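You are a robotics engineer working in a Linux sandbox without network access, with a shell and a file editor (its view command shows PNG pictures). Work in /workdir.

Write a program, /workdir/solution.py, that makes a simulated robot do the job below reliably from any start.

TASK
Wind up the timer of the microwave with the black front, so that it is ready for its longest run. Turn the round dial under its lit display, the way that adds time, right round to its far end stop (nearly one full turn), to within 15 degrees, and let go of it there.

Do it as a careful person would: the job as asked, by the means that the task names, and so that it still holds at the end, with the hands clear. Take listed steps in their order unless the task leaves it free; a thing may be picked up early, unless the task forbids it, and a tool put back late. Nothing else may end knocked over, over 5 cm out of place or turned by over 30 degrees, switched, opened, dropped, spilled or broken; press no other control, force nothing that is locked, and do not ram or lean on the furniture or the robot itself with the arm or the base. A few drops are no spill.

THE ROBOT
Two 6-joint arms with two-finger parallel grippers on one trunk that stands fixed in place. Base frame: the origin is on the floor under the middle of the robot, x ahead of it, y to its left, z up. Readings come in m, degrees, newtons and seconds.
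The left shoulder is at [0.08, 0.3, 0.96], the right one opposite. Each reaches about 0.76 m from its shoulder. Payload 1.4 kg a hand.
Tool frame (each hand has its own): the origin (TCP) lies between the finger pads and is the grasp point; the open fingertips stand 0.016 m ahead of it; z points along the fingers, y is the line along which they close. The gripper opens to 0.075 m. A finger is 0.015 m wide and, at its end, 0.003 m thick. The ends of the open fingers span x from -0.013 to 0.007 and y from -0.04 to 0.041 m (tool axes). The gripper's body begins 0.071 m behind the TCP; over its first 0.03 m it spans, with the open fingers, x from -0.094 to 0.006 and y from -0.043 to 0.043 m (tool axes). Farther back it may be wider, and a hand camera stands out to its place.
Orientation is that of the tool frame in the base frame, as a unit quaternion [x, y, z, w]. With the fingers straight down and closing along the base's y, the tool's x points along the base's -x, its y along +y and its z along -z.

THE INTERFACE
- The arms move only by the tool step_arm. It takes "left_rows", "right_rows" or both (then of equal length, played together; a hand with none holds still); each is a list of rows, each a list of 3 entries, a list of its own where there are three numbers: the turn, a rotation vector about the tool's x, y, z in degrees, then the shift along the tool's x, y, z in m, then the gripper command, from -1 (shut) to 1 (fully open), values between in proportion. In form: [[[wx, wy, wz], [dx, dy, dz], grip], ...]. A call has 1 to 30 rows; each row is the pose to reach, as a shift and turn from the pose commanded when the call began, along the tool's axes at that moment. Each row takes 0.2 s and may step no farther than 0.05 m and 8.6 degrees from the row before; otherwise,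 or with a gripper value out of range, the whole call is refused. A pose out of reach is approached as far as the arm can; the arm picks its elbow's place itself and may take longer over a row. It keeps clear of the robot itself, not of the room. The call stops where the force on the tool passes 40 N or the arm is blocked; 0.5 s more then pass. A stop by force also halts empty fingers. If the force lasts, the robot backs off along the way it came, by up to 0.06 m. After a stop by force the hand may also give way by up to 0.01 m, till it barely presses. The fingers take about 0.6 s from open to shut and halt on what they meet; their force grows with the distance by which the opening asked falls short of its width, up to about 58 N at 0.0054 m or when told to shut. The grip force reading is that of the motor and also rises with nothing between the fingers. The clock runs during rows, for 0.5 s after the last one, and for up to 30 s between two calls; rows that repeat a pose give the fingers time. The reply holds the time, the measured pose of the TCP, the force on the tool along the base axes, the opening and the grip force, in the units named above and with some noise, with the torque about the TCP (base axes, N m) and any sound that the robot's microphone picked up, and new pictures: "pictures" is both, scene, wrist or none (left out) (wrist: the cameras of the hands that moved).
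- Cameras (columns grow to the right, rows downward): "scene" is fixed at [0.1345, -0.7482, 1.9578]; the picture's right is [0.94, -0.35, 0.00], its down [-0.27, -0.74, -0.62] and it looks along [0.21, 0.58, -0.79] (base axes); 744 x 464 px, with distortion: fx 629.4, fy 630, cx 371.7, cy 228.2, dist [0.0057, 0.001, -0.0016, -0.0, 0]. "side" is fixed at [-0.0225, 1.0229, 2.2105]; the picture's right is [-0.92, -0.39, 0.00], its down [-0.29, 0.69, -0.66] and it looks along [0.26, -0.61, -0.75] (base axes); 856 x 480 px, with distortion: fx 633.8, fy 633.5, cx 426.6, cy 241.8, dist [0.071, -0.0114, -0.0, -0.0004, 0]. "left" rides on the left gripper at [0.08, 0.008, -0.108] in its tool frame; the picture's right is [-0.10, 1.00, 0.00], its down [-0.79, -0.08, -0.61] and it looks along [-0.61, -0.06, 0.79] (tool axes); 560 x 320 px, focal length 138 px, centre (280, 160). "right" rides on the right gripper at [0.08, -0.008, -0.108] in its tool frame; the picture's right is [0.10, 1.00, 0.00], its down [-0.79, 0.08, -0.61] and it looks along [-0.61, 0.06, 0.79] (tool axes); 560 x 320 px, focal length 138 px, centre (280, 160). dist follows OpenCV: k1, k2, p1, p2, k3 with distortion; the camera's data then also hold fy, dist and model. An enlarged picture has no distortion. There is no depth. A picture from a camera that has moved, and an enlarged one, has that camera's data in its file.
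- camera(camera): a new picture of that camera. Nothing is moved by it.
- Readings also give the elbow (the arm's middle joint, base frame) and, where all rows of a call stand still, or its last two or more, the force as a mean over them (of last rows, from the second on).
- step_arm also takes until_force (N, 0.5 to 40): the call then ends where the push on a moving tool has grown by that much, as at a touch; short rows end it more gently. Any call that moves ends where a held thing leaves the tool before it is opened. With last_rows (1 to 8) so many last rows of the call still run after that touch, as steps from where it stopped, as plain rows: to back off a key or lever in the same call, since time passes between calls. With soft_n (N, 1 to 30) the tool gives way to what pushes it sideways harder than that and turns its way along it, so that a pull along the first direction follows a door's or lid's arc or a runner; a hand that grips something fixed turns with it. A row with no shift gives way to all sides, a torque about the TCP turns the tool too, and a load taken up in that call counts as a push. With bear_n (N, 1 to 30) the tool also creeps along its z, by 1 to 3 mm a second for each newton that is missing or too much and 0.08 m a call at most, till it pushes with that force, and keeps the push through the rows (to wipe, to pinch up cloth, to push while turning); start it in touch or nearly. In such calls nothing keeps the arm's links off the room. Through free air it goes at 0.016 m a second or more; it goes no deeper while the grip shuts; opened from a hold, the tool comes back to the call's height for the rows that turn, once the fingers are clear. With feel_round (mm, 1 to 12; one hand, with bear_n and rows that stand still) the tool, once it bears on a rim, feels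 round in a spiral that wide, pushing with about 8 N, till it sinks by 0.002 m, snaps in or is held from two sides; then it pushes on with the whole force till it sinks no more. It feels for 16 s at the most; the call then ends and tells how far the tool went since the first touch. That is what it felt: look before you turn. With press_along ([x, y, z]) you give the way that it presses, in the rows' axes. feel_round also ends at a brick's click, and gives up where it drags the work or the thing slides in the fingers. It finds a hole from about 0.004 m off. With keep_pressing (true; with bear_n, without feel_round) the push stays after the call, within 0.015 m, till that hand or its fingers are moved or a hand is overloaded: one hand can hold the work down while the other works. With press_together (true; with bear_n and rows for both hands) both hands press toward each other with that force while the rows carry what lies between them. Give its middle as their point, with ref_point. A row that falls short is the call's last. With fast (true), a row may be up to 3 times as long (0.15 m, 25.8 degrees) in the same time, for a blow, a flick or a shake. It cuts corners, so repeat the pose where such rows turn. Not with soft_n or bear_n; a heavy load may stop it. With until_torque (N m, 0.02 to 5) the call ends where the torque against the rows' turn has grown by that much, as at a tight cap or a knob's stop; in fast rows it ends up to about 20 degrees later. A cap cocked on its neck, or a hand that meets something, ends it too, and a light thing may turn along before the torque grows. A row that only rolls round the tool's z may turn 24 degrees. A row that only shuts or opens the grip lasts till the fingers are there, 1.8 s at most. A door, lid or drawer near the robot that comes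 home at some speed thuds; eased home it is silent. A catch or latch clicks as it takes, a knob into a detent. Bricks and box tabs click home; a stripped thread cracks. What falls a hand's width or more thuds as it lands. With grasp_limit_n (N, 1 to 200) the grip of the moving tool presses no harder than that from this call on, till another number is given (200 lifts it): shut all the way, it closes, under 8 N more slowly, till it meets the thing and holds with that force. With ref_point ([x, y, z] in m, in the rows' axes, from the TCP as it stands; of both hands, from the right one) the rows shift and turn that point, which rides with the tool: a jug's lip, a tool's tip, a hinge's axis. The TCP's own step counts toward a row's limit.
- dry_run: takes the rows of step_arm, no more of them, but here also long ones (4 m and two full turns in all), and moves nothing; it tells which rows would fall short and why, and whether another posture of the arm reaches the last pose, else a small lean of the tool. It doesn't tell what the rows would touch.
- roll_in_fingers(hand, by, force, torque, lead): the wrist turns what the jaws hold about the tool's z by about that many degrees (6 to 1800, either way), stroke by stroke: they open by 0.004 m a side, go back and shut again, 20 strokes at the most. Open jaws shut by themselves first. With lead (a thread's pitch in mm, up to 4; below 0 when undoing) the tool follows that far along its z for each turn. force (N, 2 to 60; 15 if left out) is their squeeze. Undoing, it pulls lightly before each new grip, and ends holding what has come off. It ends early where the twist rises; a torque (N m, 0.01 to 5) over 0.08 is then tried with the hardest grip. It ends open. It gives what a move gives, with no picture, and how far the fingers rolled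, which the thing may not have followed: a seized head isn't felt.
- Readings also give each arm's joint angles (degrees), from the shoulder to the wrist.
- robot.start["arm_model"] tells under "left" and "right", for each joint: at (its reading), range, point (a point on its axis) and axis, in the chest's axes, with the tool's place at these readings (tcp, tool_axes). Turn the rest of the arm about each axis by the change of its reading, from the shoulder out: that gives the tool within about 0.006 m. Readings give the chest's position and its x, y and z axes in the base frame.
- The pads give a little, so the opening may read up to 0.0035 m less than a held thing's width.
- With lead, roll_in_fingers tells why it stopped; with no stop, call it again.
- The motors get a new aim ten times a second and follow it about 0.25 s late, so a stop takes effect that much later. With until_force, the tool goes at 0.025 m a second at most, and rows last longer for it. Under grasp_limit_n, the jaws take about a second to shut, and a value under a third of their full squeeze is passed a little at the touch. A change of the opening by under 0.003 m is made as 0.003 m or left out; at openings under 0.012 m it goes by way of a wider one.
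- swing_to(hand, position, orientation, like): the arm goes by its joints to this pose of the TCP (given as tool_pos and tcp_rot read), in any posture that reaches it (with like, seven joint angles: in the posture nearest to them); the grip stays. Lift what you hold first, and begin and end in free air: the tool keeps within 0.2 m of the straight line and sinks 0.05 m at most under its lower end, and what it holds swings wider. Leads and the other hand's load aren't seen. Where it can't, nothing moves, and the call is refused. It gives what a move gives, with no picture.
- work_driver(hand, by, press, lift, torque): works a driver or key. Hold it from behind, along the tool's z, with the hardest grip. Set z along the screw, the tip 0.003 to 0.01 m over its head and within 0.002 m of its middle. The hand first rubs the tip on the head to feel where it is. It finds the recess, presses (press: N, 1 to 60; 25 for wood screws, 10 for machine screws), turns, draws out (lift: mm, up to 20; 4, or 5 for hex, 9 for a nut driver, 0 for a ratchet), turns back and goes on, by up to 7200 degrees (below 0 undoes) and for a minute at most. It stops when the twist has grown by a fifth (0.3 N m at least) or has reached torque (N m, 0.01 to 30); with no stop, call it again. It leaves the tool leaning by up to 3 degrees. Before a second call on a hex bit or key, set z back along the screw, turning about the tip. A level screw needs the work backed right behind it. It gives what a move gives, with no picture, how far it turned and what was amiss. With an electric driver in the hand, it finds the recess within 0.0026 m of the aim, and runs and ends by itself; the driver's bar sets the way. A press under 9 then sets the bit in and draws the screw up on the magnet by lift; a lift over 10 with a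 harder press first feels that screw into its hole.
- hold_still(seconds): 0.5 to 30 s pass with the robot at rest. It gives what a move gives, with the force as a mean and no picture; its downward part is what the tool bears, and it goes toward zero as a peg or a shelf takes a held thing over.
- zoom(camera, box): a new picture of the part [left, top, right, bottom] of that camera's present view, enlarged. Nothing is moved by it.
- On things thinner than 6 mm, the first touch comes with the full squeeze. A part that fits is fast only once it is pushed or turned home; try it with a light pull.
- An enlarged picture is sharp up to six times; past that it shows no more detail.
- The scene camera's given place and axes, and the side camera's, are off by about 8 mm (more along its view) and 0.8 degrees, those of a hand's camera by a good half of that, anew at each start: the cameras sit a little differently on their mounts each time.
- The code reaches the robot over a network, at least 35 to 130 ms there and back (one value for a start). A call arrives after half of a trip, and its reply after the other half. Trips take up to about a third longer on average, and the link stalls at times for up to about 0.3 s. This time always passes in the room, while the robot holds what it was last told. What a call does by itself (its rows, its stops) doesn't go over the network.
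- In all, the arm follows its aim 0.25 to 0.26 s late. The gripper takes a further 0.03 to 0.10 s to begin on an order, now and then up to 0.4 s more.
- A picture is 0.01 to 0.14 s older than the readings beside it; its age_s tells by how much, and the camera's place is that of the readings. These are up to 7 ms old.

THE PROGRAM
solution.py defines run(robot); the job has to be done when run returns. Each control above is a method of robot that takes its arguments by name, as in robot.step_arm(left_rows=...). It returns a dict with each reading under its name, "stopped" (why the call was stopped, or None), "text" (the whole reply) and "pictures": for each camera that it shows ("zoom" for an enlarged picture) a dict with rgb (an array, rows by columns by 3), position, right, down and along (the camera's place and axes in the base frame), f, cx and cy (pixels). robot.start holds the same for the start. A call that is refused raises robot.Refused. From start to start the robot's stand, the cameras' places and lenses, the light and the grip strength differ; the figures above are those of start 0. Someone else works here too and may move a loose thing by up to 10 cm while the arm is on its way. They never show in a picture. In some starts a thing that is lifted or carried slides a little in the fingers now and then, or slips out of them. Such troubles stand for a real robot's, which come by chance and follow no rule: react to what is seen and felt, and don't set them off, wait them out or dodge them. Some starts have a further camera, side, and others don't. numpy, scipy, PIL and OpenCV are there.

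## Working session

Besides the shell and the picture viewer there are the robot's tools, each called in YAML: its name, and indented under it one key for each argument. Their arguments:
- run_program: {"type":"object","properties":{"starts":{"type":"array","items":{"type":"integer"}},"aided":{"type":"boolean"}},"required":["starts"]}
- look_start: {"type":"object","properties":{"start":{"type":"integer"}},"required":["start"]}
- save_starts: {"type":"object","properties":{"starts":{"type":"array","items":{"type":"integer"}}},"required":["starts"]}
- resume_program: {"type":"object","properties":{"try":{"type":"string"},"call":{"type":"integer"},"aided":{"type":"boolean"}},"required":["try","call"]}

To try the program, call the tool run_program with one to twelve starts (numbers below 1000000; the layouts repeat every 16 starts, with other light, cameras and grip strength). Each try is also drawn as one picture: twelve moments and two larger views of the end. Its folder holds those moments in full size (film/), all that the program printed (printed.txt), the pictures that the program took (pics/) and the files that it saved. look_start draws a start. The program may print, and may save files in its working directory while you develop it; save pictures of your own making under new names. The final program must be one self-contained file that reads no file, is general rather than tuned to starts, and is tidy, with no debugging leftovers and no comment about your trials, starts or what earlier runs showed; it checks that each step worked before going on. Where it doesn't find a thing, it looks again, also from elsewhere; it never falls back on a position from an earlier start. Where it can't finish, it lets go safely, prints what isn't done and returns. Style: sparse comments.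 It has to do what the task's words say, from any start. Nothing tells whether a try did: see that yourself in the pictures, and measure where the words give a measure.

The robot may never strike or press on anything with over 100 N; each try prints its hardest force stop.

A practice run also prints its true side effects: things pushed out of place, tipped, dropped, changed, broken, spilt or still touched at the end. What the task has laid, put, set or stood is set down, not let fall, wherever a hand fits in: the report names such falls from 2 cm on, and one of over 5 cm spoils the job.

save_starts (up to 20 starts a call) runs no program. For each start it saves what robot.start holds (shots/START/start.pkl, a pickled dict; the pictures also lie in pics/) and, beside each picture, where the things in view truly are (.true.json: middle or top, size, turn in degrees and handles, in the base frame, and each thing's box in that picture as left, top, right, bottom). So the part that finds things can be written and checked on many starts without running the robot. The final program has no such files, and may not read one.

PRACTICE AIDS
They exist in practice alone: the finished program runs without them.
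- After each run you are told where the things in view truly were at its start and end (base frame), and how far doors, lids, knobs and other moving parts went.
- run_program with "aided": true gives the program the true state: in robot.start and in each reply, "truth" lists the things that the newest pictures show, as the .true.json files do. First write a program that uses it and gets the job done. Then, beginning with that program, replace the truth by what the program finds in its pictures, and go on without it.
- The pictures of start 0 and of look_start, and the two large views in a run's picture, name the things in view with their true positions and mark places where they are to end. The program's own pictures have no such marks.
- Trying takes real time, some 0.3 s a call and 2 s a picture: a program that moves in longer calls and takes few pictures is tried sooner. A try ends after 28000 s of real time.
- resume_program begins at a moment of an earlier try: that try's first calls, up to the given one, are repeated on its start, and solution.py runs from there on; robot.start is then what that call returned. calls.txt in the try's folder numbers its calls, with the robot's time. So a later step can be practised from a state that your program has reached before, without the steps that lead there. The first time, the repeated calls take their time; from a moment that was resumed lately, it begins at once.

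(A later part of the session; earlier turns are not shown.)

View /workdir/ov.png

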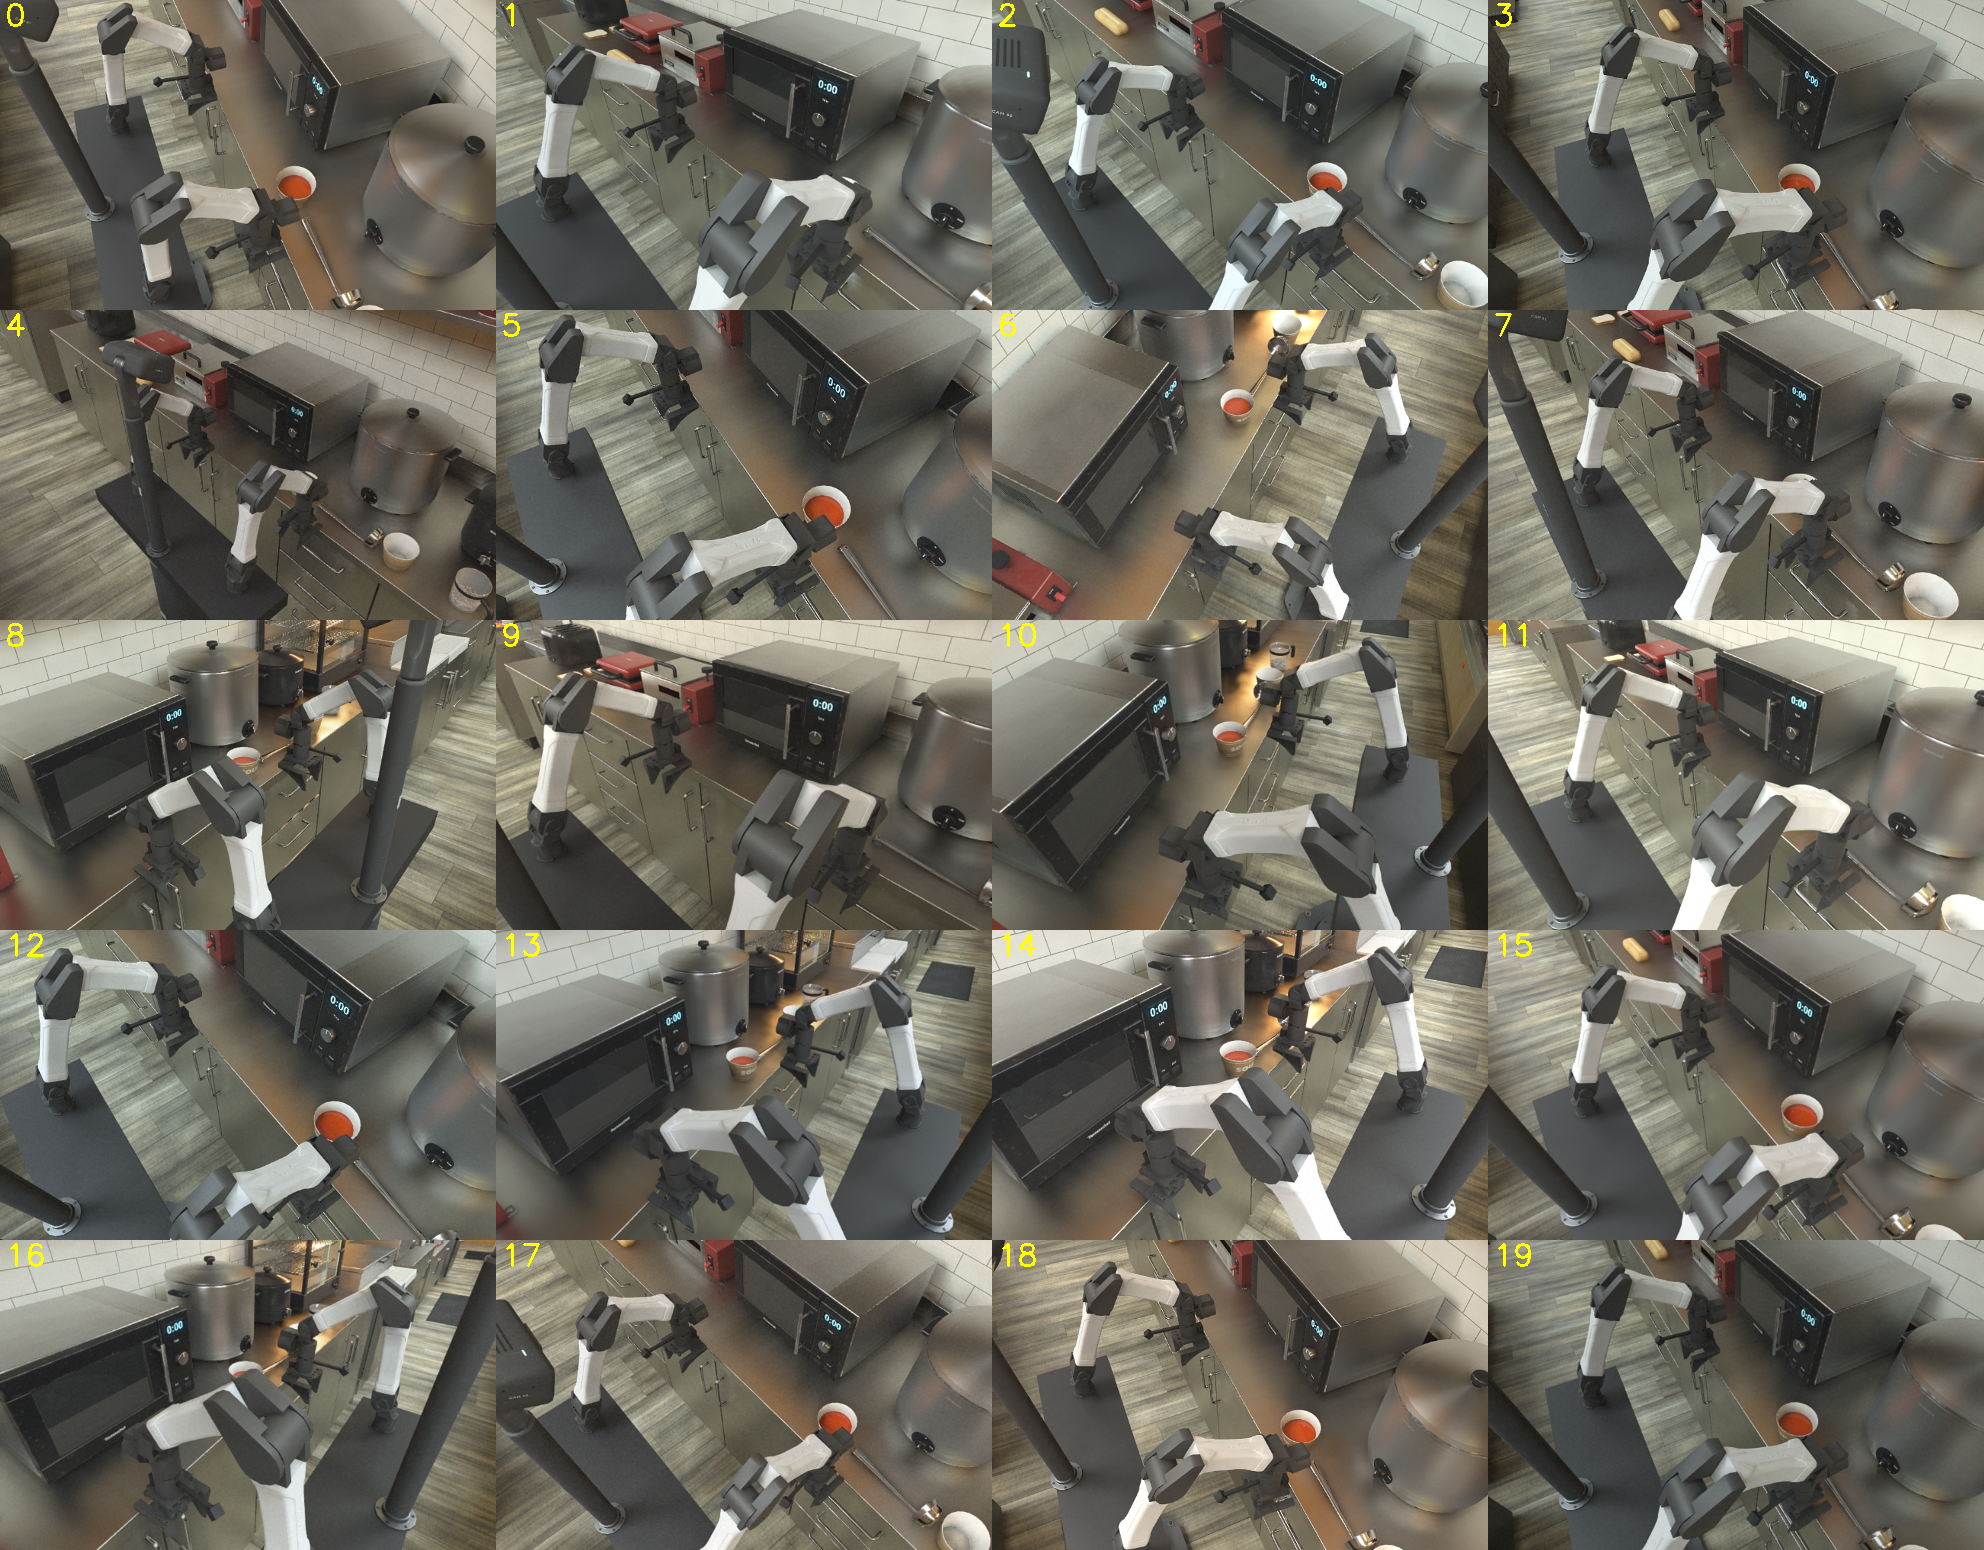

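```bash
cd /workdir; cat > kin.py <<'E'
import pickle,json,numpy as np
from scipy.spatial.transform import Rotation as Rot
from scipy.optimize import least_squares
def fk(m,q,pts=False):
    R=np.eye(3);t=np.zeros(3);P=[]
    for a,p,ax,qq in zip(m['at'],m['point'],m['axis'],q):
        P.append(R@np.array(p)+t)
        r=Rot.from_rotvec(np.array(ax)*np.radians(qq-a)).as_matrix()
        t=t+R@(np.array(p)-r@np.array(p));R=R@r
    if pts: return np.array(P)+[0,0,.96]
    return R@np.array(m['tcp'])+t+[0,0,.96],R@np.array(m['tool_axes']).T
def ik(m,p,R,q0):
    idx=[0,1,3,4,5,6];rg=np.array(m['range'])[idx]
    def f(x):
        q=np.zeros(7);q[idx]=x;pp,RR=fk(m,q)
        return np.r_[(pp-p)*1000,Rot.from_matrix(RR@R.T).as_rotvec()*200]
    s=least_squares(f,np.clip(np.array(q0)[idx],rg[:,0]+1,rg[:,1]-1),bounds=(rg[:,0],rg[:,1]))
    q=np.zeros(7);q[idx]=s.x
    return q,np.linalg.norm(s.fun)
R0=np.array([[0,0,-1],[0,1,0],[1,0,0.]]).T
if __name__=='__main__':
    np.set_printoptions(precision=1,suppress=True)
    d=pickle.load(open('shots/0/start.pkl','rb'))
    for dial in [(.606,-.008),(.706,-.058),(.706,-.008),(.656,.042)]:
        for h in ['left','right']:
            m=d['arm_model'][h]
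            for back in (0,0.15):
              for roll in ((-110,-60,0,60,110) if back==0 else (0,)):
                q,e=ik(m,np.array([dial[0]-back,dial[1],1.057]),R0@Rot.from_euler('z',roll,degrees=True).as_matrix(),[20,30,0,80,-20,90,0])
                print(dial,h,back,roll,q,round(e,1))
E
python3 kin.py; python3 - <<'E'
import json
for s in range(16):
    seen={}
    for c in ['scene','side','left','right']:
        for x in json.load(open(f'/workdir/shots/{s}/pics/000_{c}.true.json'))['things']:
            seen[(x['name'],tuple(x['centre']))]=1
    dial=[k[1] for k in seen if 'time dial' in k[0]][0]
    print(s,[(k[0],[round(a-b,3) for a,b in zip(k[1],dial)]) for k in seen if k[1][2]>.88 and abs(k[1][1]-dial[1])<.55 and 'microwave' not in k[0]])
E
```

```text
(0.606, -0.008) left 0 -110 [ 35.1  35.9   0.   99.3 -45.3 125.1 110. ] 0.0
(0.606, -0.008) left 0 -60 [ 35.4  32.5   0.   95.5 -38.  125.4  60. ] 0.0
(0.606, -0.008) left 0 0 [ 39.   35.6   0.   85.2 -30.8 129.   -0. ] 0.0
(0.606, -0.008) left 0 60 [ 42.4  42.7   0.   78.4 -31.1 132.3 -60. ] 0.0
(0.606, -0.008) left 0 110 [  42.6   46.2    0.    81.   -37.3  132.6 -110. ] 0.0
(0.606, -0.008) left 0.15 0 [ 53.3  14.4   0.  116.4 -40.8 143.3  -0. ] 0.0
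(0.606, -0.008) right 0 -110 [  41.3   44.     0.    85.2  -39.1  131.3 -110. ] 0.0
(0.606, -0.008) right 0 -60 [ 41.   40.3   0.   82.5 -32.8 131.  -60. ] 0.0
(0.606, -0.008) right 0 0 [ 37.6  33.4   0.   88.6 -32.1 127.6   0. ] 0.0
(0.606, -0.008) right 0 60 [ 33.8  30.7   0.   98.4 -39.1 123.8  60. ] 0.0
(0.606, -0.008) right 0 110 [ 33.4  34.3   0.  102.2 -46.5 123.4 110. ] 0.0
(0.606, -0.008) right 0.15 0 [ 51.8  11.9   0.  119.6 -41.5 141.8   0. ] 0.0
(0.706, -0.058) left 0 -110 [ 33.4  61.7   0.   52.  -23.7 123.4 110. ] 0.0
(0.706, -0.058) left 0 -60 [ 33.7  60.8   0.   45.1 -16.  123.7  60. ] 0.0
(0.706, -0.058) left 0 0 [ 36.6  74.7   0.   13.8   0.6 125.9  -0.4] 6.3
(0.706, -0.058) left 0 60 [ 39.1  77.8   0.   13.8  -3.5 126.1 -61. ] 20.3
(0.706, -0.058) left 0 110 [  39.3   81.4    0.    13.8   -5.8  126.7 -110.7] 16.7
(0.706, -0.058) left 0.15 0 [ 47.4  35.1   0.   86.  -31.1 137.4  -0. ] 0.0
(0.706, -0.058) right 0 -110 [  30.6   56.2    0.    62.5  -28.7  120.6 -110. ] 0.0
(0.706, -0.058) right 0 -60 [ 30.3  53.5   0.   59.  -22.5 120.3 -60. ] 0.0
(0.706, -0.058) right 0 0 [ 26.8  47.3   0.   65.2 -22.5 116.8   0. ] 0.0
(0.706, -0.058) right 0 60 [ 23.   44.4   0.   75.4 -29.8 113.   60. ] 0.0
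(0.706, -0.058) right 0 110 [ 22.7  47.1   0.   79.5 -36.6 112.7 110. ] 0.0
(0.706, -0.058) right 0.15 0 [ 36.3  19.3   0.  109.9 -39.2 126.3   0. ] 0.0
(0.706, -0.008) left 0 -110 [ 29.1  54.    0.   66.7 -30.7 119.1 110. ] 0.0
(0.706, -0.008) left 0 -60 [ 29.4  52.    0.   61.8 -23.7 119.4  60. ] 0.0
(0.706, -0.008) left 0 0 [ 32.7  58.    0.   45.6 -13.5 122.7  -0. ] 0.0
(0.706, -0.008) left 0 60 [ 35.8  69.    0.   29.2  -8.2 125.8 -60. ] 0.0
(0.706, -0.008) left 0 110 [  36.1   69.6    0.    36.5  -16.1  126.1 -110. ] 0.0
(0.706, -0.008) left 0.15 0 [ 43.1  27.7   0.   97.7 -35.4 133.   -0. ] 0.0
(0.706, -0.008) right 0 -110 [  34.8   65.1    0.    45.3  -20.4  124.8 -110. ] 0.0
(0.706, -0.008) right 0 -60 [ 34.5  63.4   0.   40.2 -13.6 124.5 -60. ] 0.0
(0.706, -0.008) right 0 0 [ 31.3  54.7   0.   51.6 -16.3 121.3   0. ] 0.0
(0.706, -0.008) right 0 60 [ 27.9  49.8   0.   65.7 -25.5 117.9  60. ] 0.0
(0.706, -0.008) right 0 110 [ 27.6  52.    0.   70.3 -32.4 117.6 110. ] 0.0
(0.706, -0.008) right 0.15 0 [ 41.5  25.5   0.  100.9 -36.4 131.5   0. ] 0.0
(0.656, 0.042) left 0 -110 [ 26.8  39.2   0.   93.7 -42.9 116.8 110. ] 0.0
(0.656, 0.042) left 0 -60 [ 27.1  35.9   0.   89.9 -35.9 117.1  60. ] 0.0
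(0.656, 0.042) left 0 0 [ 31.   38.3   0.   80.6 -29.  121.   -0. ] 0.0
(0.656, 0.042) left 0 60 [ 34.6  44.6   0.   75.1 -29.7 124.6 -60. ] 0.0
(0.656, 0.042) left 0 110 [  34.9   47.9    0.    77.9  -35.9  124.9 -110. ] 0.0
(0.656, 0.042) left 0.15 0 [ 42.7  13.6   0.  117.4 -41.  132.7  -0. ] 0.0
(0.656, 0.042) right 0 -110 [  41.7   62.     0.    51.4  -23.4  131.7 -110. ] 0.0
(0.656, 0.042) right 0 -60 [ 41.5  59.7   0.   47.4 -17.  131.5 -60. ] 0.0
(0.656, 0.042) right 0 0 [ 38.5  50.7   0.   59.  -19.7 128.5   0. ] 0.0
(0.656, 0.042) right 0 60 [ 35.3  45.6   0.   73.2 -28.8 125.3  60. ] 0.0
(0.656, 0.042) right 0 110 [ 35.   48.1   0.   77.7 -35.7 125.  110. ] 0.0
(0.656, 0.042) right 0.15 0 [ 50.7  25.8   0.  100.5 -36.3 140.7   0. ] 0.0
0 [('soup cup', [-0.113, -0.172, -0.119]), ('ladle', [-0.123, -0.392, -0.114]), ('soup kettle heat dial', [0.015, -0.372, -0.105])]
1 [('soup cup', [-0.113, -0.172, -0.119]), ('ladle', [-0.123, -0.392, -0.114]), ('soup kettle heat dial', [0.015, -0.372, -0.105])]
2 [('soup cup', [-0.113, -0.172, -0.119]), ('ladle', [-0.123, -0.392, -0.114]), ('soup kettle heat dial', [0.015, -0.372, -0.105])]
3 [('ladle', [-0.123, -0.392, -0.114]), ('soup cup', [-0.113, -0.172, -0.119]), ('soup kettle heat dial', [0.015, -0.372, -0.105])]
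4 [('soup cup', [-0.113, -0.172, -0.119]), ('ladle', [-0.123, -0.392, -0.114]), ('soup kettle heat dial', [0.015, -0.372, -0.105])]
5 [('soup cup', [-0.113, -0.172, -0.119]), ('ladle', [-0.123, -0.392, -0.114]), ('soup kettle heat dial', [0.015, -0.372, -0.105])]
6 [('soup cup', [-0.113, -0.172, -0.119]), ('ladle', [-0.123, -0.392, -0.114]), ('soup kettle heat dial', [0.015, -0.372, -0.105])]
7 [('ladle', [-0.123, -0.392, -0.114]), ('soup cup', [-0.113, -0.172, -0.119]), ('soup kettle heat dial', [0.015, -0.372, -0.105])]
8 [('soup cup', [-0.113, -0.172, -0.119]), ('ladle', [-0.123, -0.392, -0.114]), ('soup kettle heat dial', [0.015, -0.372, -0.105])]
9 [('soup cup', [-0.113, -0.172, -0.119]), ('ladle', [-0.123, -0.392, -0.114]), ('soup kettle heat dial', [0.015, -0.372, -0.105])]
10 [('soup cup', [-0.113, -0.172, -0.119]), ('ladle', [-0.123, -0.392, -0.114]), ('soup kettle heat dial', [0.015, -0.372, -0.105])]
11 [('ladle', [-0.123, -0.392, -0.114]), ('soup cup', [-0.113, -0.172, -0.119]), ('soup kettle heat dial', [0.015, -0.372, -0.105])]
12 [('soup cup', [-0.113, -0.172, -0.119]), ('ladle', [-0.123, -0.392, -0.114]), ('soup kettle heat dial', [0.015, -0.372, -0.105])]
13 [('soup cup', [-0.113, -0.172, -0.119]), ('ladle', [-0.123, -0.392, -0.114]), ('soup kettle heat dial', [0.015, -0.372, -0.105])]
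14 [('ladle', [-0.123, -0.392, -0.114]), ('soup cup', [-0.113, -0.172, -0.119]), ('soup kettle heat dial', [0.015, -0.372, -0.105])]
15 [('ladle', [-0.123, -0.392, -0.114]), ('soup cup', [-0.113, -0.172, -0.119]), ('soup kettle heat dial', [0.015, -0.372, -0.105])]
```

```bash
cd /workdir; cat > solution.py <<'E'
import pickle
import numpy as np
from scipy.spatial.transform import Rotation as Rot
R0=Rot.from_matrix(np.array([[0,0,-1],[0,1,0],[1,0,0.]]).T)
def proj(c,p):
    d=np.array(p)-c['position']; z=d@c['along']
    return np.array([c['cx']+c['f']*(d@c['right'])/z,c['cy']+c['f']*(d@c['down'])/z])
def run(robot):
    log=[]
    S={'r':robot.start}
    tr=robot.start['truth']
    if isinstance(tr,dict): print(tr.keys()); tr=tr['things']
    dial=np.array([t for t in tr if 'time dial' in t['name']][0]['centre'])
    h='left' if dial[1]>-0.03 else 'right'
    def pose(): return np.array(S['r'][h+'_tool_pos']),Rot.from_quat(S['r'][h+'_tcp_rot'])
    def move(p,R,g=1,**k):
        p0,r0=pose(); d=r0.inv().apply(p-p0); w=(r0.inv()*R).as_rotvec(degrees=True)
        n=int(max(np.linalg.norm(d)/.03,np.linalg.norm(w)/8))+1
        S['r']=robot.step_arm(**{h+'_rows':[[list(w*i/n),list(d*i/n),g] for i in range(1,n+1)]},**k)
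        p1,r1=pose(); print('move',np.round(p,3),'err',np.round((p1-p)*1000,1),np.round((r1*R.inv()).as_rotvec(degrees=True),1),S['r']['stopped'],S['r'][h+'_ft_force'],S['r'][h+'_moment'],S['r'][h+'_joint angles'])
        log.append(('move',S['r']))
    def zoom(cam,c,p,half):
        u=proj(c,p); H,W=c['rgb'].shape[:2]
        r=robot.zoom(camera=cam,box=[int(u[0]-half*W/H),int(u[1]-half),int(u[0]+half*W/H),int(u[1]+half)]); log.append(('zoom',r)); 
        print({k:(v.shape if k=='rgb' else v) for k,v in r['pictures']['zoom'].items()}, list(r))
    def look():
        r=robot.camera(camera=h); log.append(('cam',r)); zoom(h,r['pictures'][h],dial,60)
    sc=robot.start['pictures']['scene']
    zoom('scene',sc,dial,50)
    p,R=pose()
    move(p+[-0.02,0,0.2],R)
    move(np.array([dial[0]-.2,p[1]*.6,1.12]),R0)
    move(dial+[-.15,0,0.02],R0); print(S['r']['text']); look()
    move(dial+[-.06,0,0],R0); look()
    robot.camera(camera='scene');robot.camera(camera='side')
    for a in (-50,-100,0,50,100):
        move(dial+[-.06,0,0],R0*Rot.from_euler('z',a,degrees=True)); look()
    robot.camera(camera='scene');robot.camera(camera='side')
    pickle.dump(log,open('log.pkl','wb'))
E
```

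```text
(no output)
```

run_program:
  starts: [0,1]
  aided: true

```text
start 0: the program ran to its end; ended at 20 s after 28 calls; force stops 0; side effects: none; picture: runs/002_start0/film.png
truly, at the start (base frame, m): microwave time dial middle [0.613, -0.008, 1.057], turned to 0.0 degrees (shut 0.0, open 330.0); soup cup middle [0.5, -0.18, 0.938], turned -107.0 degrees; ladle middle [0.49, -0.4, 0.943], turned -90.0 degrees; top wrap drawer middle [0.574, -0.375, 0.736], slid to 0.0 (shut 0.0, open 0.4); soup kettle heat dial middle [0.628, -0.38, 0.952], turned to 210.0 degrees (shut 210.0, open 0.0); soup cup middle [0.5, -0.6, 0.938], turned 99.0 degrees; microwave door middle [0.638, 0.236, 1.051], turned to 0.0 degrees (shut 0.0, open 100.0); catering can middle [0.578, 0.27, 0.592], turned -94.0 degrees; microwave start button middle [0.622, -0.03, 0.949], slid to -0.0 (shut 0.0, open 0.002); bun steamer power switch middle [0.619, 0.58, 0.975], turned to -18.0 degrees (shut -18.0, open 18.0); microwave stop button middle [0.622, 0.014, 0.949], slid to -0.0 (shut 0.0, open 0.002)
truly, at the end (base frame, m): microwave time dial middle [0.613, -0.008, 1.057], turned to 0.0 degrees (shut 0.0, open 330.0); microwave start button middle [0.622, -0.03, 0.949], slid to -0.0 (shut 0.0, open 0.002); microwave stop button middle [0.622, 0.014, 0.949], slid to -0.0 (shut 0.0, open 0.002); soup cup middle [0.5, -0.18, 0.938], turned -107.0 degrees; ladle middle [0.49, -0.4, 0.943], turned -90.0 degrees; microwave door middle [0.638, 0.236, 1.051], turned to 0.0 degrees (shut 0.0, open 100.0); top wrap drawer middle [0.574, -0.375, 0.736], slid to 0.0 (shut 0.0, open 0.4); soup kettle heat dial middle [0.628, -0.38, 0.952], turned to 210.0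 degrees (shut 210.0, open 0.0); soup cup middle [0.5, -0.6, 0.938], turned 99.0 degrees; microwave turntable middle [0.818, 0.228, 0.948], turned to 0.0 degrees (shut 0.0, open 90.0); soup kettle middle [0.803, -0.38, 1.05], turned -90.0 degrees
truly, parts that move: microwave time dial turns from 0 (shut) to 330 (open) degrees: 0 at the start, 0 to 0 on the way, 0 at the end; top wrap drawer slides from 0 (shut) to 400 (open) mm: 0 at the start, 0 to 0 on the way, 0 at the end; soup kettle heat dial turns from 210 (shut) to 0 (open) degrees: 210 at the start, 210 to 210 on the way, 210 at the end; microwave door turns from 0 (shut) to 100 (open) degrees: 0 at the start, 0 to 0 on the way, 0 at the end; microwave start button slides from 0 (shut) to 2 (open) mm: -0 at the start, -0 to -0 on the way, -0 at the end; bun steamer power switch turns from -18 (shut) to 18 (open) degrees: -18 at the start, -18 to -18 on the way, -18 at the end; microwave stop button slides from 0 (shut) to 2 (open) mm: -0 at the start, -0 to -0 on the way, -0 at the end; microwave turntable turns from 0 (shut) to 90 (open) degrees: 0 at the start, 0 to 0 on the way, 0 at the end
[ 0.553 -0.008  1.057] err [  1.9  -3.7 -10.6] [1.5 1.1 0.3] None [3.9, -4.0, -0.3] [0.11, 0.08, 0.07] [40.4, 25.7, 0.0, 105.8, -40.0, 130.6, 49.4]
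{'position': array([ 0.4451, -0.067 ,  0.9888]), 'right': array([-0.0177,  0.7327, -0.6803]), 'down': array([-0.6043,  0.5343,  0.5911]), 'along': array([0.7965, 0.4216, 0.4334]), 'f': 369.0, 'cx': 293.3, 'cy': 218.7, 'age_s': 0.028, 'rgb': (320, 560, 3)} ['stopped', 'text', '2.67 times; it has an f, cx and cy of its own', 'truth', 'pictures']
move [ 0.553 -0.008  1.057] err [-1.4  1.6 16.3] [-1.1 -1.2 -0.1] None [0.7, -2.8, 0.7] [0.07, 0.0, 0.04] [39.0, 25.5, 0.0, 111.6, -48.6, 129.0, 100.2]
{'position': array([ 0.4424, -0.0865,  1.0786]), 'right': array([ 0.0208, -0.0971, -0.995 ]), 'down': array([-0.6112,  0.7864, -0.0895]), 'along': array([ 0.7911,  0.6101, -0.0429]), 'f': 369.0, 'cx': 245.3, 'cy': 242.7, 'age_s': 0.044, 'rgb': (320, 560, 3)} ['stopped', 'text', '2.67 times; it has an f, cx and cy of its own', 'truth', 'pictures']
move [ 0.553 -0.008  1.057] err [ 0.5  3.5 -5.6] [-0.3  0.   0. ] None [-4.3, 5.0, -0.7] [-0.09, -0.02, -0.08] [42.9, 27.2, 0.0, 99.6, -36.7, 132.9, 0.5]
{'position': array([0.4446, 0.0027, 0.9716]), 'right': array([-9.00e-04,  9.96e-01,  8.88e-02]), 'down': array([-0.6118, -0.0708,  0.7879]), 'along': array([ 0.7911, -0.0536,  0.6094]), 'f': 369.0, 'cx': 288.0, 'cy': 232.0, 'age_s': 0.047, 'rgb': (320, 560, 3)} ['stopped', 'text', '2.67 times; it has an f, cx and cy of its own', 'truth', 'pictures']
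move [ 0.553 -0.008  1.057] err [ 0.3 -0.3 -0.5] [-0.1  0.5 -0.3] None [-4.5, 4.4, -1.2] [-0.09, -0.06, -0.02] [46.2, 33.2, 0.0, 92.4, -35.0, 135.9, -49.4]
{'position': array([0.4445, 0.0589, 1.0119]), 'right': array([0.0082, 0.5668, 0.8238]), 'down': array([-0.6111, -0.6492,  0.4527]), 'along': array([ 0.7915, -0.5072,  0.3411]), 'f': 369.0, 'cx': 280.0, 'cy': 240.0, 'age_s': 0.053, 'rgb': (320, 560, 3)} ['stopped', 'text', '2.67 times; it has an f, cx and cy of its own', 'truth', 'pictures']
move [ 0.553 -0.008  1.057] err [ 1.  -1.2  6.3] [-0.4 -0.4  0.3] None [1.3, -0.5, 2.4] [0.03, 0.08, -0.04] [47.1, 38.1, 0.0, 92.5, -41.1, 137.3, -100.0]
{'position': array([0.4446, 0.0683, 1.0839]), 'right': array([-0.0054, -0.2615,  0.9652]), 'down': array([-0.607 , -0.7663, -0.2109]), 'along': array([ 0.7947, -0.587 , -0.1546]), 'f': 369.0, 'cx': 296.0, 'cy': 237.3, 'age_s': 0.036, 'rgb': (320, 560, 3)} ['stopped', 'text', '2.67 times; it has an f, cx and cy of its own', 'truth', 'pictures']

start 1: the program ran to its end; ended at 20 s after 28 calls; force stops 0; side effects: none; picture: runs/002_start1/film.png
truly, at the start (base frame, m): microwave time dial middle [0.713, -0.058, 1.057], turned to 0.0 degrees (shut 0.0, open 330.0); soup cup middle [0.6, -0.23, 0.938], turned -107.0 degrees; ladle middle [0.59, -0.45, 0.943], turned -90.0 degrees; top wrap drawer middle [0.674, -0.425, 0.736], slid to 0.0 (shut 0.0, open 0.4); soup kettle heat dial middle [0.728, -0.43, 0.952], turned to 210.0 degrees (shut 210.0, open 0.0); microwave door middle [0.738, 0.186, 1.051], turned to 0.0 degrees (shut 0.0, open 100.0); microwave start button middle [0.722, -0.08, 0.949], slid to -0.0 (shut 0.0, open 0.002); bun steamer power switch middle [0.719, 0.53, 0.975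], turned to -18.0 degrees (shut -18.0, open 18.0); soup cup middle [0.6, -0.65, 0.938], turned 99.0 degrees; catering can middle [0.678, 0.22, 0.592], turned -94.0 degrees; microwave stop button middle [0.722, -0.036, 0.949], slid to -0.0 (shut 0.0, open 0.002); left can cupboard door middle [0.529, 0.474, 0.499], turned to 0.0 degrees (shut 0.0, open 100.0)
truly, at the end (base frame, m): microwave time dial middle [0.713, -0.058, 1.057], turned to 0.0 degrees (shut 0.0, open 330.0); microwave stop button middle [0.722, -0.036, 0.949], slid to -0.0 (shut 0.0, open 0.002); microwave start button middle [0.722, -0.08, 0.949], slid to -0.0 (shut 0.0, open 0.002); soup cup middle [0.6, -0.23, 0.938], turned -107.0 degrees; microwave door middle [0.738, 0.186, 1.051], turned to 0.0 degrees (shut 0.0, open 100.0); microwave turntable middle [0.918, 0.178, 0.948], turned to 0.0 degrees (shut 0.0, open 90.0); soup kettle heat dial middle [0.728, -0.43, 0.952], turned to 210.0 degrees (shut 210.0, open 0.0); bun steamer power switch middle [0.719, 0.53, 0.975], turned to -18.0 degrees (shut -18.0, open 18.0); catering can middle [0.678, 0.22, 0.592], turned -94.0 degrees; left can cupboard door middle [0.529, 0.474, 0.499], turned to 0.0 degrees (shut 0.0, open 100.0)
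truly, parts that move: microwave time dial turns from 0 (shut) to 330 (open) degrees: 0 at the start, 0 to 0 on the way, 0 at the end; top wrap drawer slides from 0 (shut) to 400 (open) mm: 0 at the start, 0 to 0 on the way, 0 at the end; soup kettle heat dial turns from 210 (shut) to 0 (open) degrees: 210 at the start, 210 to 210 on the way, 210 at the end; microwave door turns from 0 (shut) to 100 (open) degrees: 0 at the start, 0 to 0 on the way, 0 at the end; microwave start button slides from 0 (shut) to 2 (open) mm: -0 at the start, -0 to -0 on the way, -0 at the end; bun steamer power switch turns from -18 (shut) to 18 (open) degrees: -18 at the start, -18 to -18 on the way, -18 at the end; microwave stop button slides from 0 (shut) to 2 (open) mm: -0 at the start, -0 to -0 on the way, -0 at the end; left can cupboard door turns from 0 (shut) to 100 (open) degrees: 0 at the start, 0 to 0 on the way, 0 at the end
']
move [ 0.653 -0.058  1.057] err [ 3.6 -3.6  0.1] [-0.   0.1  0.3] None [-5.7, -4.3, -0.5] [0.07, -0.05, 0.05] [32.2, 41.0, 0.0, 79.6, -30.4, 122.0, -49.9]
{'position': array([ 0.5487, -0.1282,  1.0138]), 'right': array([-0.0054,  0.5652, -0.825 ]), 'down': array([-0.6144,  0.649 ,  0.4486]), 'along': array([0.789 , 0.5092, 0.3438]), 'f': 369.0, 'cx': 274.7, 'cy': 234.7, 'age_s': 0.086, 'rgb': (320, 560, 3)} ['stopped', 'text', '2.67 times; it has an f, cx and cy of its own', 'truth', 'pictures']
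move [ 0.653 -0.058  1.057] err [1.5 1.5 4.6] [ 0.2 -0.1  0.1] None [0.1, -0.3, 1.6] [-0.01, 0.1, 0.04] [33.8, 45.1, 0.0, 80.3, -35.5, 123.8, -99.9]
{'position': array([ 0.5465, -0.1325,  1.0835]), 'right': array([ 0.0025, -0.2656, -0.964 ]), 'down': array([-0.6131,  0.7612, -0.2113]), 'along': array([ 0.79  ,  0.5916, -0.161 ]), 'f': 369.0, 'cx': 269.3, 'cy': 242.7, 'age_s': 0.084, 'rgb': (320, 560, 3)} ['stopped', 'text', '2.67 times; it has an f, cx and cy of its own', 'truth', 'pictures']
move [ 0.653 -0.058  1.057] err [  0.3   3.4 -15.9] [-1.3  1.  -0.5] None [1.9, 1.6, 0.4] [-0.1, 0.09, 0.0] [30.1, 37.6, 0.0, 84.6, -31.0, 120.6, -0.7]
{'position': array([ 0.5437, -0.0646,  0.9644]), 'right': array([ 0.0056,  0.9927, -0.1202]), 'down': array([-0.5978,  0.0997,  0.7954]), 'along': array([0.8015, 0.0674, 0.5941]), 'f': 369.0, 'cx': 288.0, 'cy': 213.3, 'age_s': 0.081, 'rgb': (320, 560, 3)} ['stopped', 'text', '2.67 times; it has an f, cx and cy of its own', 'truth', 'pictures']
move [ 0.653 -0.058  1.057] err [ 0.1 -0.4 -1. ] [-0.1  0.5  0.1] None [3.8, 2.8, -2.5] [-0.04, -0.03, -0.05] [26.0, 33.8, 0.0, 91.6, -34.8, 115.9, 50.1]
{'position': array([ 0.5446, -0.0039,  0.999 ]), 'right': array([0.0047, 0.7167, 0.6974]), 'down': array([-0.6064, -0.5525,  0.5719]), 'along': array([ 0.7951, -0.4256,  0.4319]), 'f': 369.0, 'cx': 277.3, 'cy': 240.0, 'age_s': 0.09, 'rgb': (320, 560, 3)} ['stopped', 'text', '2.67 times; it has an f, cx and cy of its own', 'truth', 'pictures']
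move [ 0.653 -0.058  1.057] err [-2.8 -0.1 15.7] [ 0.7 -1.5  0.4] None [-1.6, -1.9, 3.0] [-0.11, 0.01, -0.05] [25.0, 35.0, 0.0, 96.7, -43.3, 114.5, 100.0]
{'position': array([0.5418, 0.0204, 1.0755]), 'right': array([-0.0255, -0.0887,  0.9957]), 'down': array([-0.6039, -0.7925, -0.086 ]), 'along': array([ 0.7967, -0.6034, -0.0334]), 'f': 369.0, 'cx': 312.0, 'cy': 240.0, 'age_s': 0.088, 'rgb': (320, 560, 3)} ['stopped', 'text', '2.67 times; it has an f, cx and cy of its own', 'truth', 'pictures']
```

```bash
cd /workdir; ls runs runs/002_start0 runs/002_start0/pics; cat runs/002_start0/calls.txt | cut -c1-200; grep -v position runs/002_start0/printed.txt | cut -c1-300;  grep move runs/002_start1/printed.txt; cat > sheet.py <<'E'
import sys,cv2,numpy as np,glob,os
out=sys.argv[1];n=int(sys.argv[2]);fs=sys.argv[3:]
ims=[]
for f in fs:
    im=cv2.resize(cv2.imread(f),(560,320));cv2.putText(im,f.split('/')[1]+' '+os.path.basename(f),(3,14),0,.5,(0,255,255),1);ims.append(im)
while len(ims)%n: ims.append(ims[0]*0)
cv2.imwrite(out,np.vstack([np.hstack(ims[i:i+n]) for i in range(0,len(ims),n)]))
E
python3 sheet.py s.png 3 $(ls runs/002_start0/pics/*.png | tail -n +1)
```

```text
runs:
002_start0
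002_start1

runs/002_start0:
calls.txt
film
film.png
log.pkl
pics
printed.txt
solution.py

runs/002_start0/pics:
000_left.json
000_left.png
000_right.json
000_right.png
000_scene.json
000_scene.png
000_side.json
000_side.png
001_zoom.json
001_zoom.png
006_left.json
006_left.png
007_zoom.json
007_zoom.png
009_left.json
009_left.png
010_zoom.json
010_zoom.png
011_scene.json
011_scene.png
012_side.json
012_side.png
014_left.json
014_left.png
015_zoom.json
015_zoom.png
017_left.json
017_left.png
018_zoom.json
018_zoom.png
021_left.json
021_left.png
022_zoom.json
022_zoom.png
024_left.json
024_left.png
025_zoom.json
025_zoom.png
027_left.json
027_left.png
028_zoom.json
028_zoom.png
029_scene.json
029_scene.png
030_side.json
030_side.png
1 0.1 s zoom
2 1.8 s step_arm
3 4.8 s step_arm
4 6.8 s step_arm
5 6.8 s camera
6 6.9 s zoom
7 8.2 s step_arm
8 8.3 s camera
9 8.3 s zoom
10 8.4 s camera
11 8.4 s camera
12 10.4 s step_arm
13 10.5 s camera
14 10.5 s zoom
15 12.5 s step_arm
16 12.6 s camera
17 12.6 s zoom
18 15.8 s step_arm
19 15.8 s camera
20 15.9 s zoom
21 17.9 s step_arm
22 17.9 s camera
23 18.0 s zoom
24 19.9 s step_arm
25 20.0 s camera
26 20.1 s zoom
27 20.1 s camera
28 20.2 s camera
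move [0.287 0.302 1.085] err [  5.1   0.1 -52.6] [0.1 0.7 0. ] None [-1.0, -0.2, -2.3] [-0.02, -0.06, -0.01] [-0.3, 2.0, 0.0, 90.6, 87.6, 90.4, -0.2]
move [0.413 0.181 1.12 ] err [-1.8  2.3  9. ] [-0.5 -1.3 -0.2] None [0.5, 1.2, 2.5] [0.01, 0.11, -0.04] [32.3, -29.0, 0.0, 138.0, -20.5, 122.2, -0.3]
move [ 0.463 -0.008  1.077] err [-0.7  2.  -6. ] [ 0.4  0.6 -0.1] None [-3.6, 5.7, 0.3] [0.06, 0.05, -0.05] [52.3, 13.3, 0.0, 113.6, -35.9, 142.2, 0.4]
time_s: 6.8
left_tool_pos: [0.4623, -0.006, 1.071]
left_tcp_rot: [0.003, 0.711, 0.002, 0.703]
left_ft_force: [-3.6, 5.7, 0.3]
left_moment: [0.06, 0.05, -0.05]
left_width: 0.075
left_grip_force: 0.0
left_joint angles: [52.3, 13.3, 0.0, 113.6, -35.9, 142.2, 0.4]
left_elbow: [0.1089, 0.236, 1.2169]
right_tool_pos: [0.3051, -0.3027, 0.8844]
right_tcp_rot: [0.0, 1.0, -0.003, -0.001]
right_ft_force: [-0.3, -0.3, 0.2]
right_moment: [0.0, 0.0, 0.02]
right_width: 0.075
right_grip_force: 0.0
right_joint angles: [-0.3, 7.9, 0.0, 118.4, 53.7, 90.4, -0.3]
right_elbow: [0.1159, -0.3, 1.2211]
left joints allow a turn about the tool's z of: [110.0, -110.0]
chest axes: [[1.0, 0.0, 0.0], [0.0, 1.0, 0.0], [0.0, 0.0, 1.0]]
move [ 0.553 -0.008  1.057] err [-1.4 -1.5  3.9] [-0.4 -0.5  0.1] None [-6.8, 5.2, -1.0] [-0.04, -0.05, 0.04] [43.6, 27.0, 0.0, 98.3, -36.1, 133.6, -0.1]
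move [ 0.553 -0.008  1.057] err [  1.9  -3.7 -10.6] [1.5 1.1 0.3] None [3.9, -4.0, -0.3] [0.11, 0.08, 0.07] [40.4, 25.7, 0.0, 105.8, -40.0, 130.6, 49.4]
move [ 0.553 -0.008  1.057] err [-1.4  1.6 16.3] [-1.1 -1.2 -0.1] None [0.7, -2.8, 0.7] [0.07, 0.0, 0.04] [39.0, 25.5, 0.0, 111.6, -48.6, 129.0, 100.2]
move [ 0.553 -0.008  1.057] err [ 0.5  3.5 -5.6] [-0.3  0.   0. ] None [-4.3, 5.0, -0.7] [-0.09, -0.02, -0.08] [42.9, 27.2, 0.0, 99.6, -36.7, 132.9, 0.5]
move [ 0.553 -0.008  1.057] err [ 0.3 -0.3 -0.5] [-0.1  0.5 -0.3] None [-4.5, 4.4, -1.2] [-0.09, -0.06, -0.02] [46.2, 33.2, 0.0, 92.4, -35.0, 135.9, -49.4]
move [ 0.553 -0.008  1.057] err [ 1.  -1.2  6.3] [-0.4 -0.4  0.3] None [1.3, -0.5, 2.4] [0.03, 0.08, -0.04] [47.1, 38.1, 0.0, 92.5, -41.1, 137.3, -100.0]
move [ 0.378 -0.302  1.084] err [  6.6  -0.2 -72.6] [ 0.   0.2 -0. ] None [-0.1, -0.6, -2.0] [0.0, -0.03, -0.01] [-0.3, 22.5, 0.0, 70.3, 87.2, 90.1, -0.3]
move [ 0.513 -0.181  1.12 ] err [-1.7 -0.5  9. ] [ 0.2 -0.8 -0.1] None [-1.0, -2.0, 1.7] [0.03, 0.13, 0.08] [22.6, -7.1, 0.0, 122.8, -26.5, 112.7, 0.0]
move [ 0.563 -0.058  1.077] err [-2.8 -1.3 -1.2] [0.1 0.2 0.1] None [-6.5, -4.3, -0.9] [0.07, -0.01, 0.03] [35.7, 18.1, 0.0, 106.6, -34.5, 125.7, 0.2]
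move [ 0.653 -0.058  1.057] err [-2.1  2.5  1. ] [ 0.2 -0.4 -0.1] None [-9.9, -5.2, -0.5] [0.06, -0.1, -0.08] [30.0, 35.8, 0.0, 85.0, -31.3, 120.1, 0.1]
move [ 0.653 -0.058  1.057] err [ 3.6 -3.6  0.1] [-0.   0.1  0.3] None [-5.7, -4.3, -0.5] [0.07, -0.05, 0.05] [32.2, 41.0, 0.0, 79.6, -30.4, 122.0, -49.9]
move [ 0.653 -0.058  1.057] err [1.5 1.5 4.6] [ 0.2 -0.1  0.1] None [0.1, -0.3, 1.6] [-0.01, 0.1, 0.04] [33.8, 45.1, 0.0, 80.3, -35.5, 123.8, -99.9]
move [ 0.653 -0.058  1.057] err [  0.3   3.4 -15.9] [-1.3  1.  -0.5] None [1.9, 1.6, 0.4] [-0.1, 0.09, 0.0] [30.1, 37.6, 0.0, 84.6, -31.0, 120.6, -0.7]
move [ 0.653 -0.058  1.057] err [ 0.1 -0.4 -1. ] [-0.1  0.5  0.1] None [3.8, 2.8, -2.5] [-0.04, -0.03, -0.05] [26.0, 33.8, 0.0, 91.6, -34.8, 115.9, 50.1]
move [ 0.653 -0.058  1.057] err [-2.8 -0.1 15.7] [ 0.7 -1.5  0.4] None [-1.6, -1.9, 3.0] [-0.11, 0.01, -0.05] [25.0, 35.0, 0.0, 96.7, -43.3, 114.5, 100.0]
```

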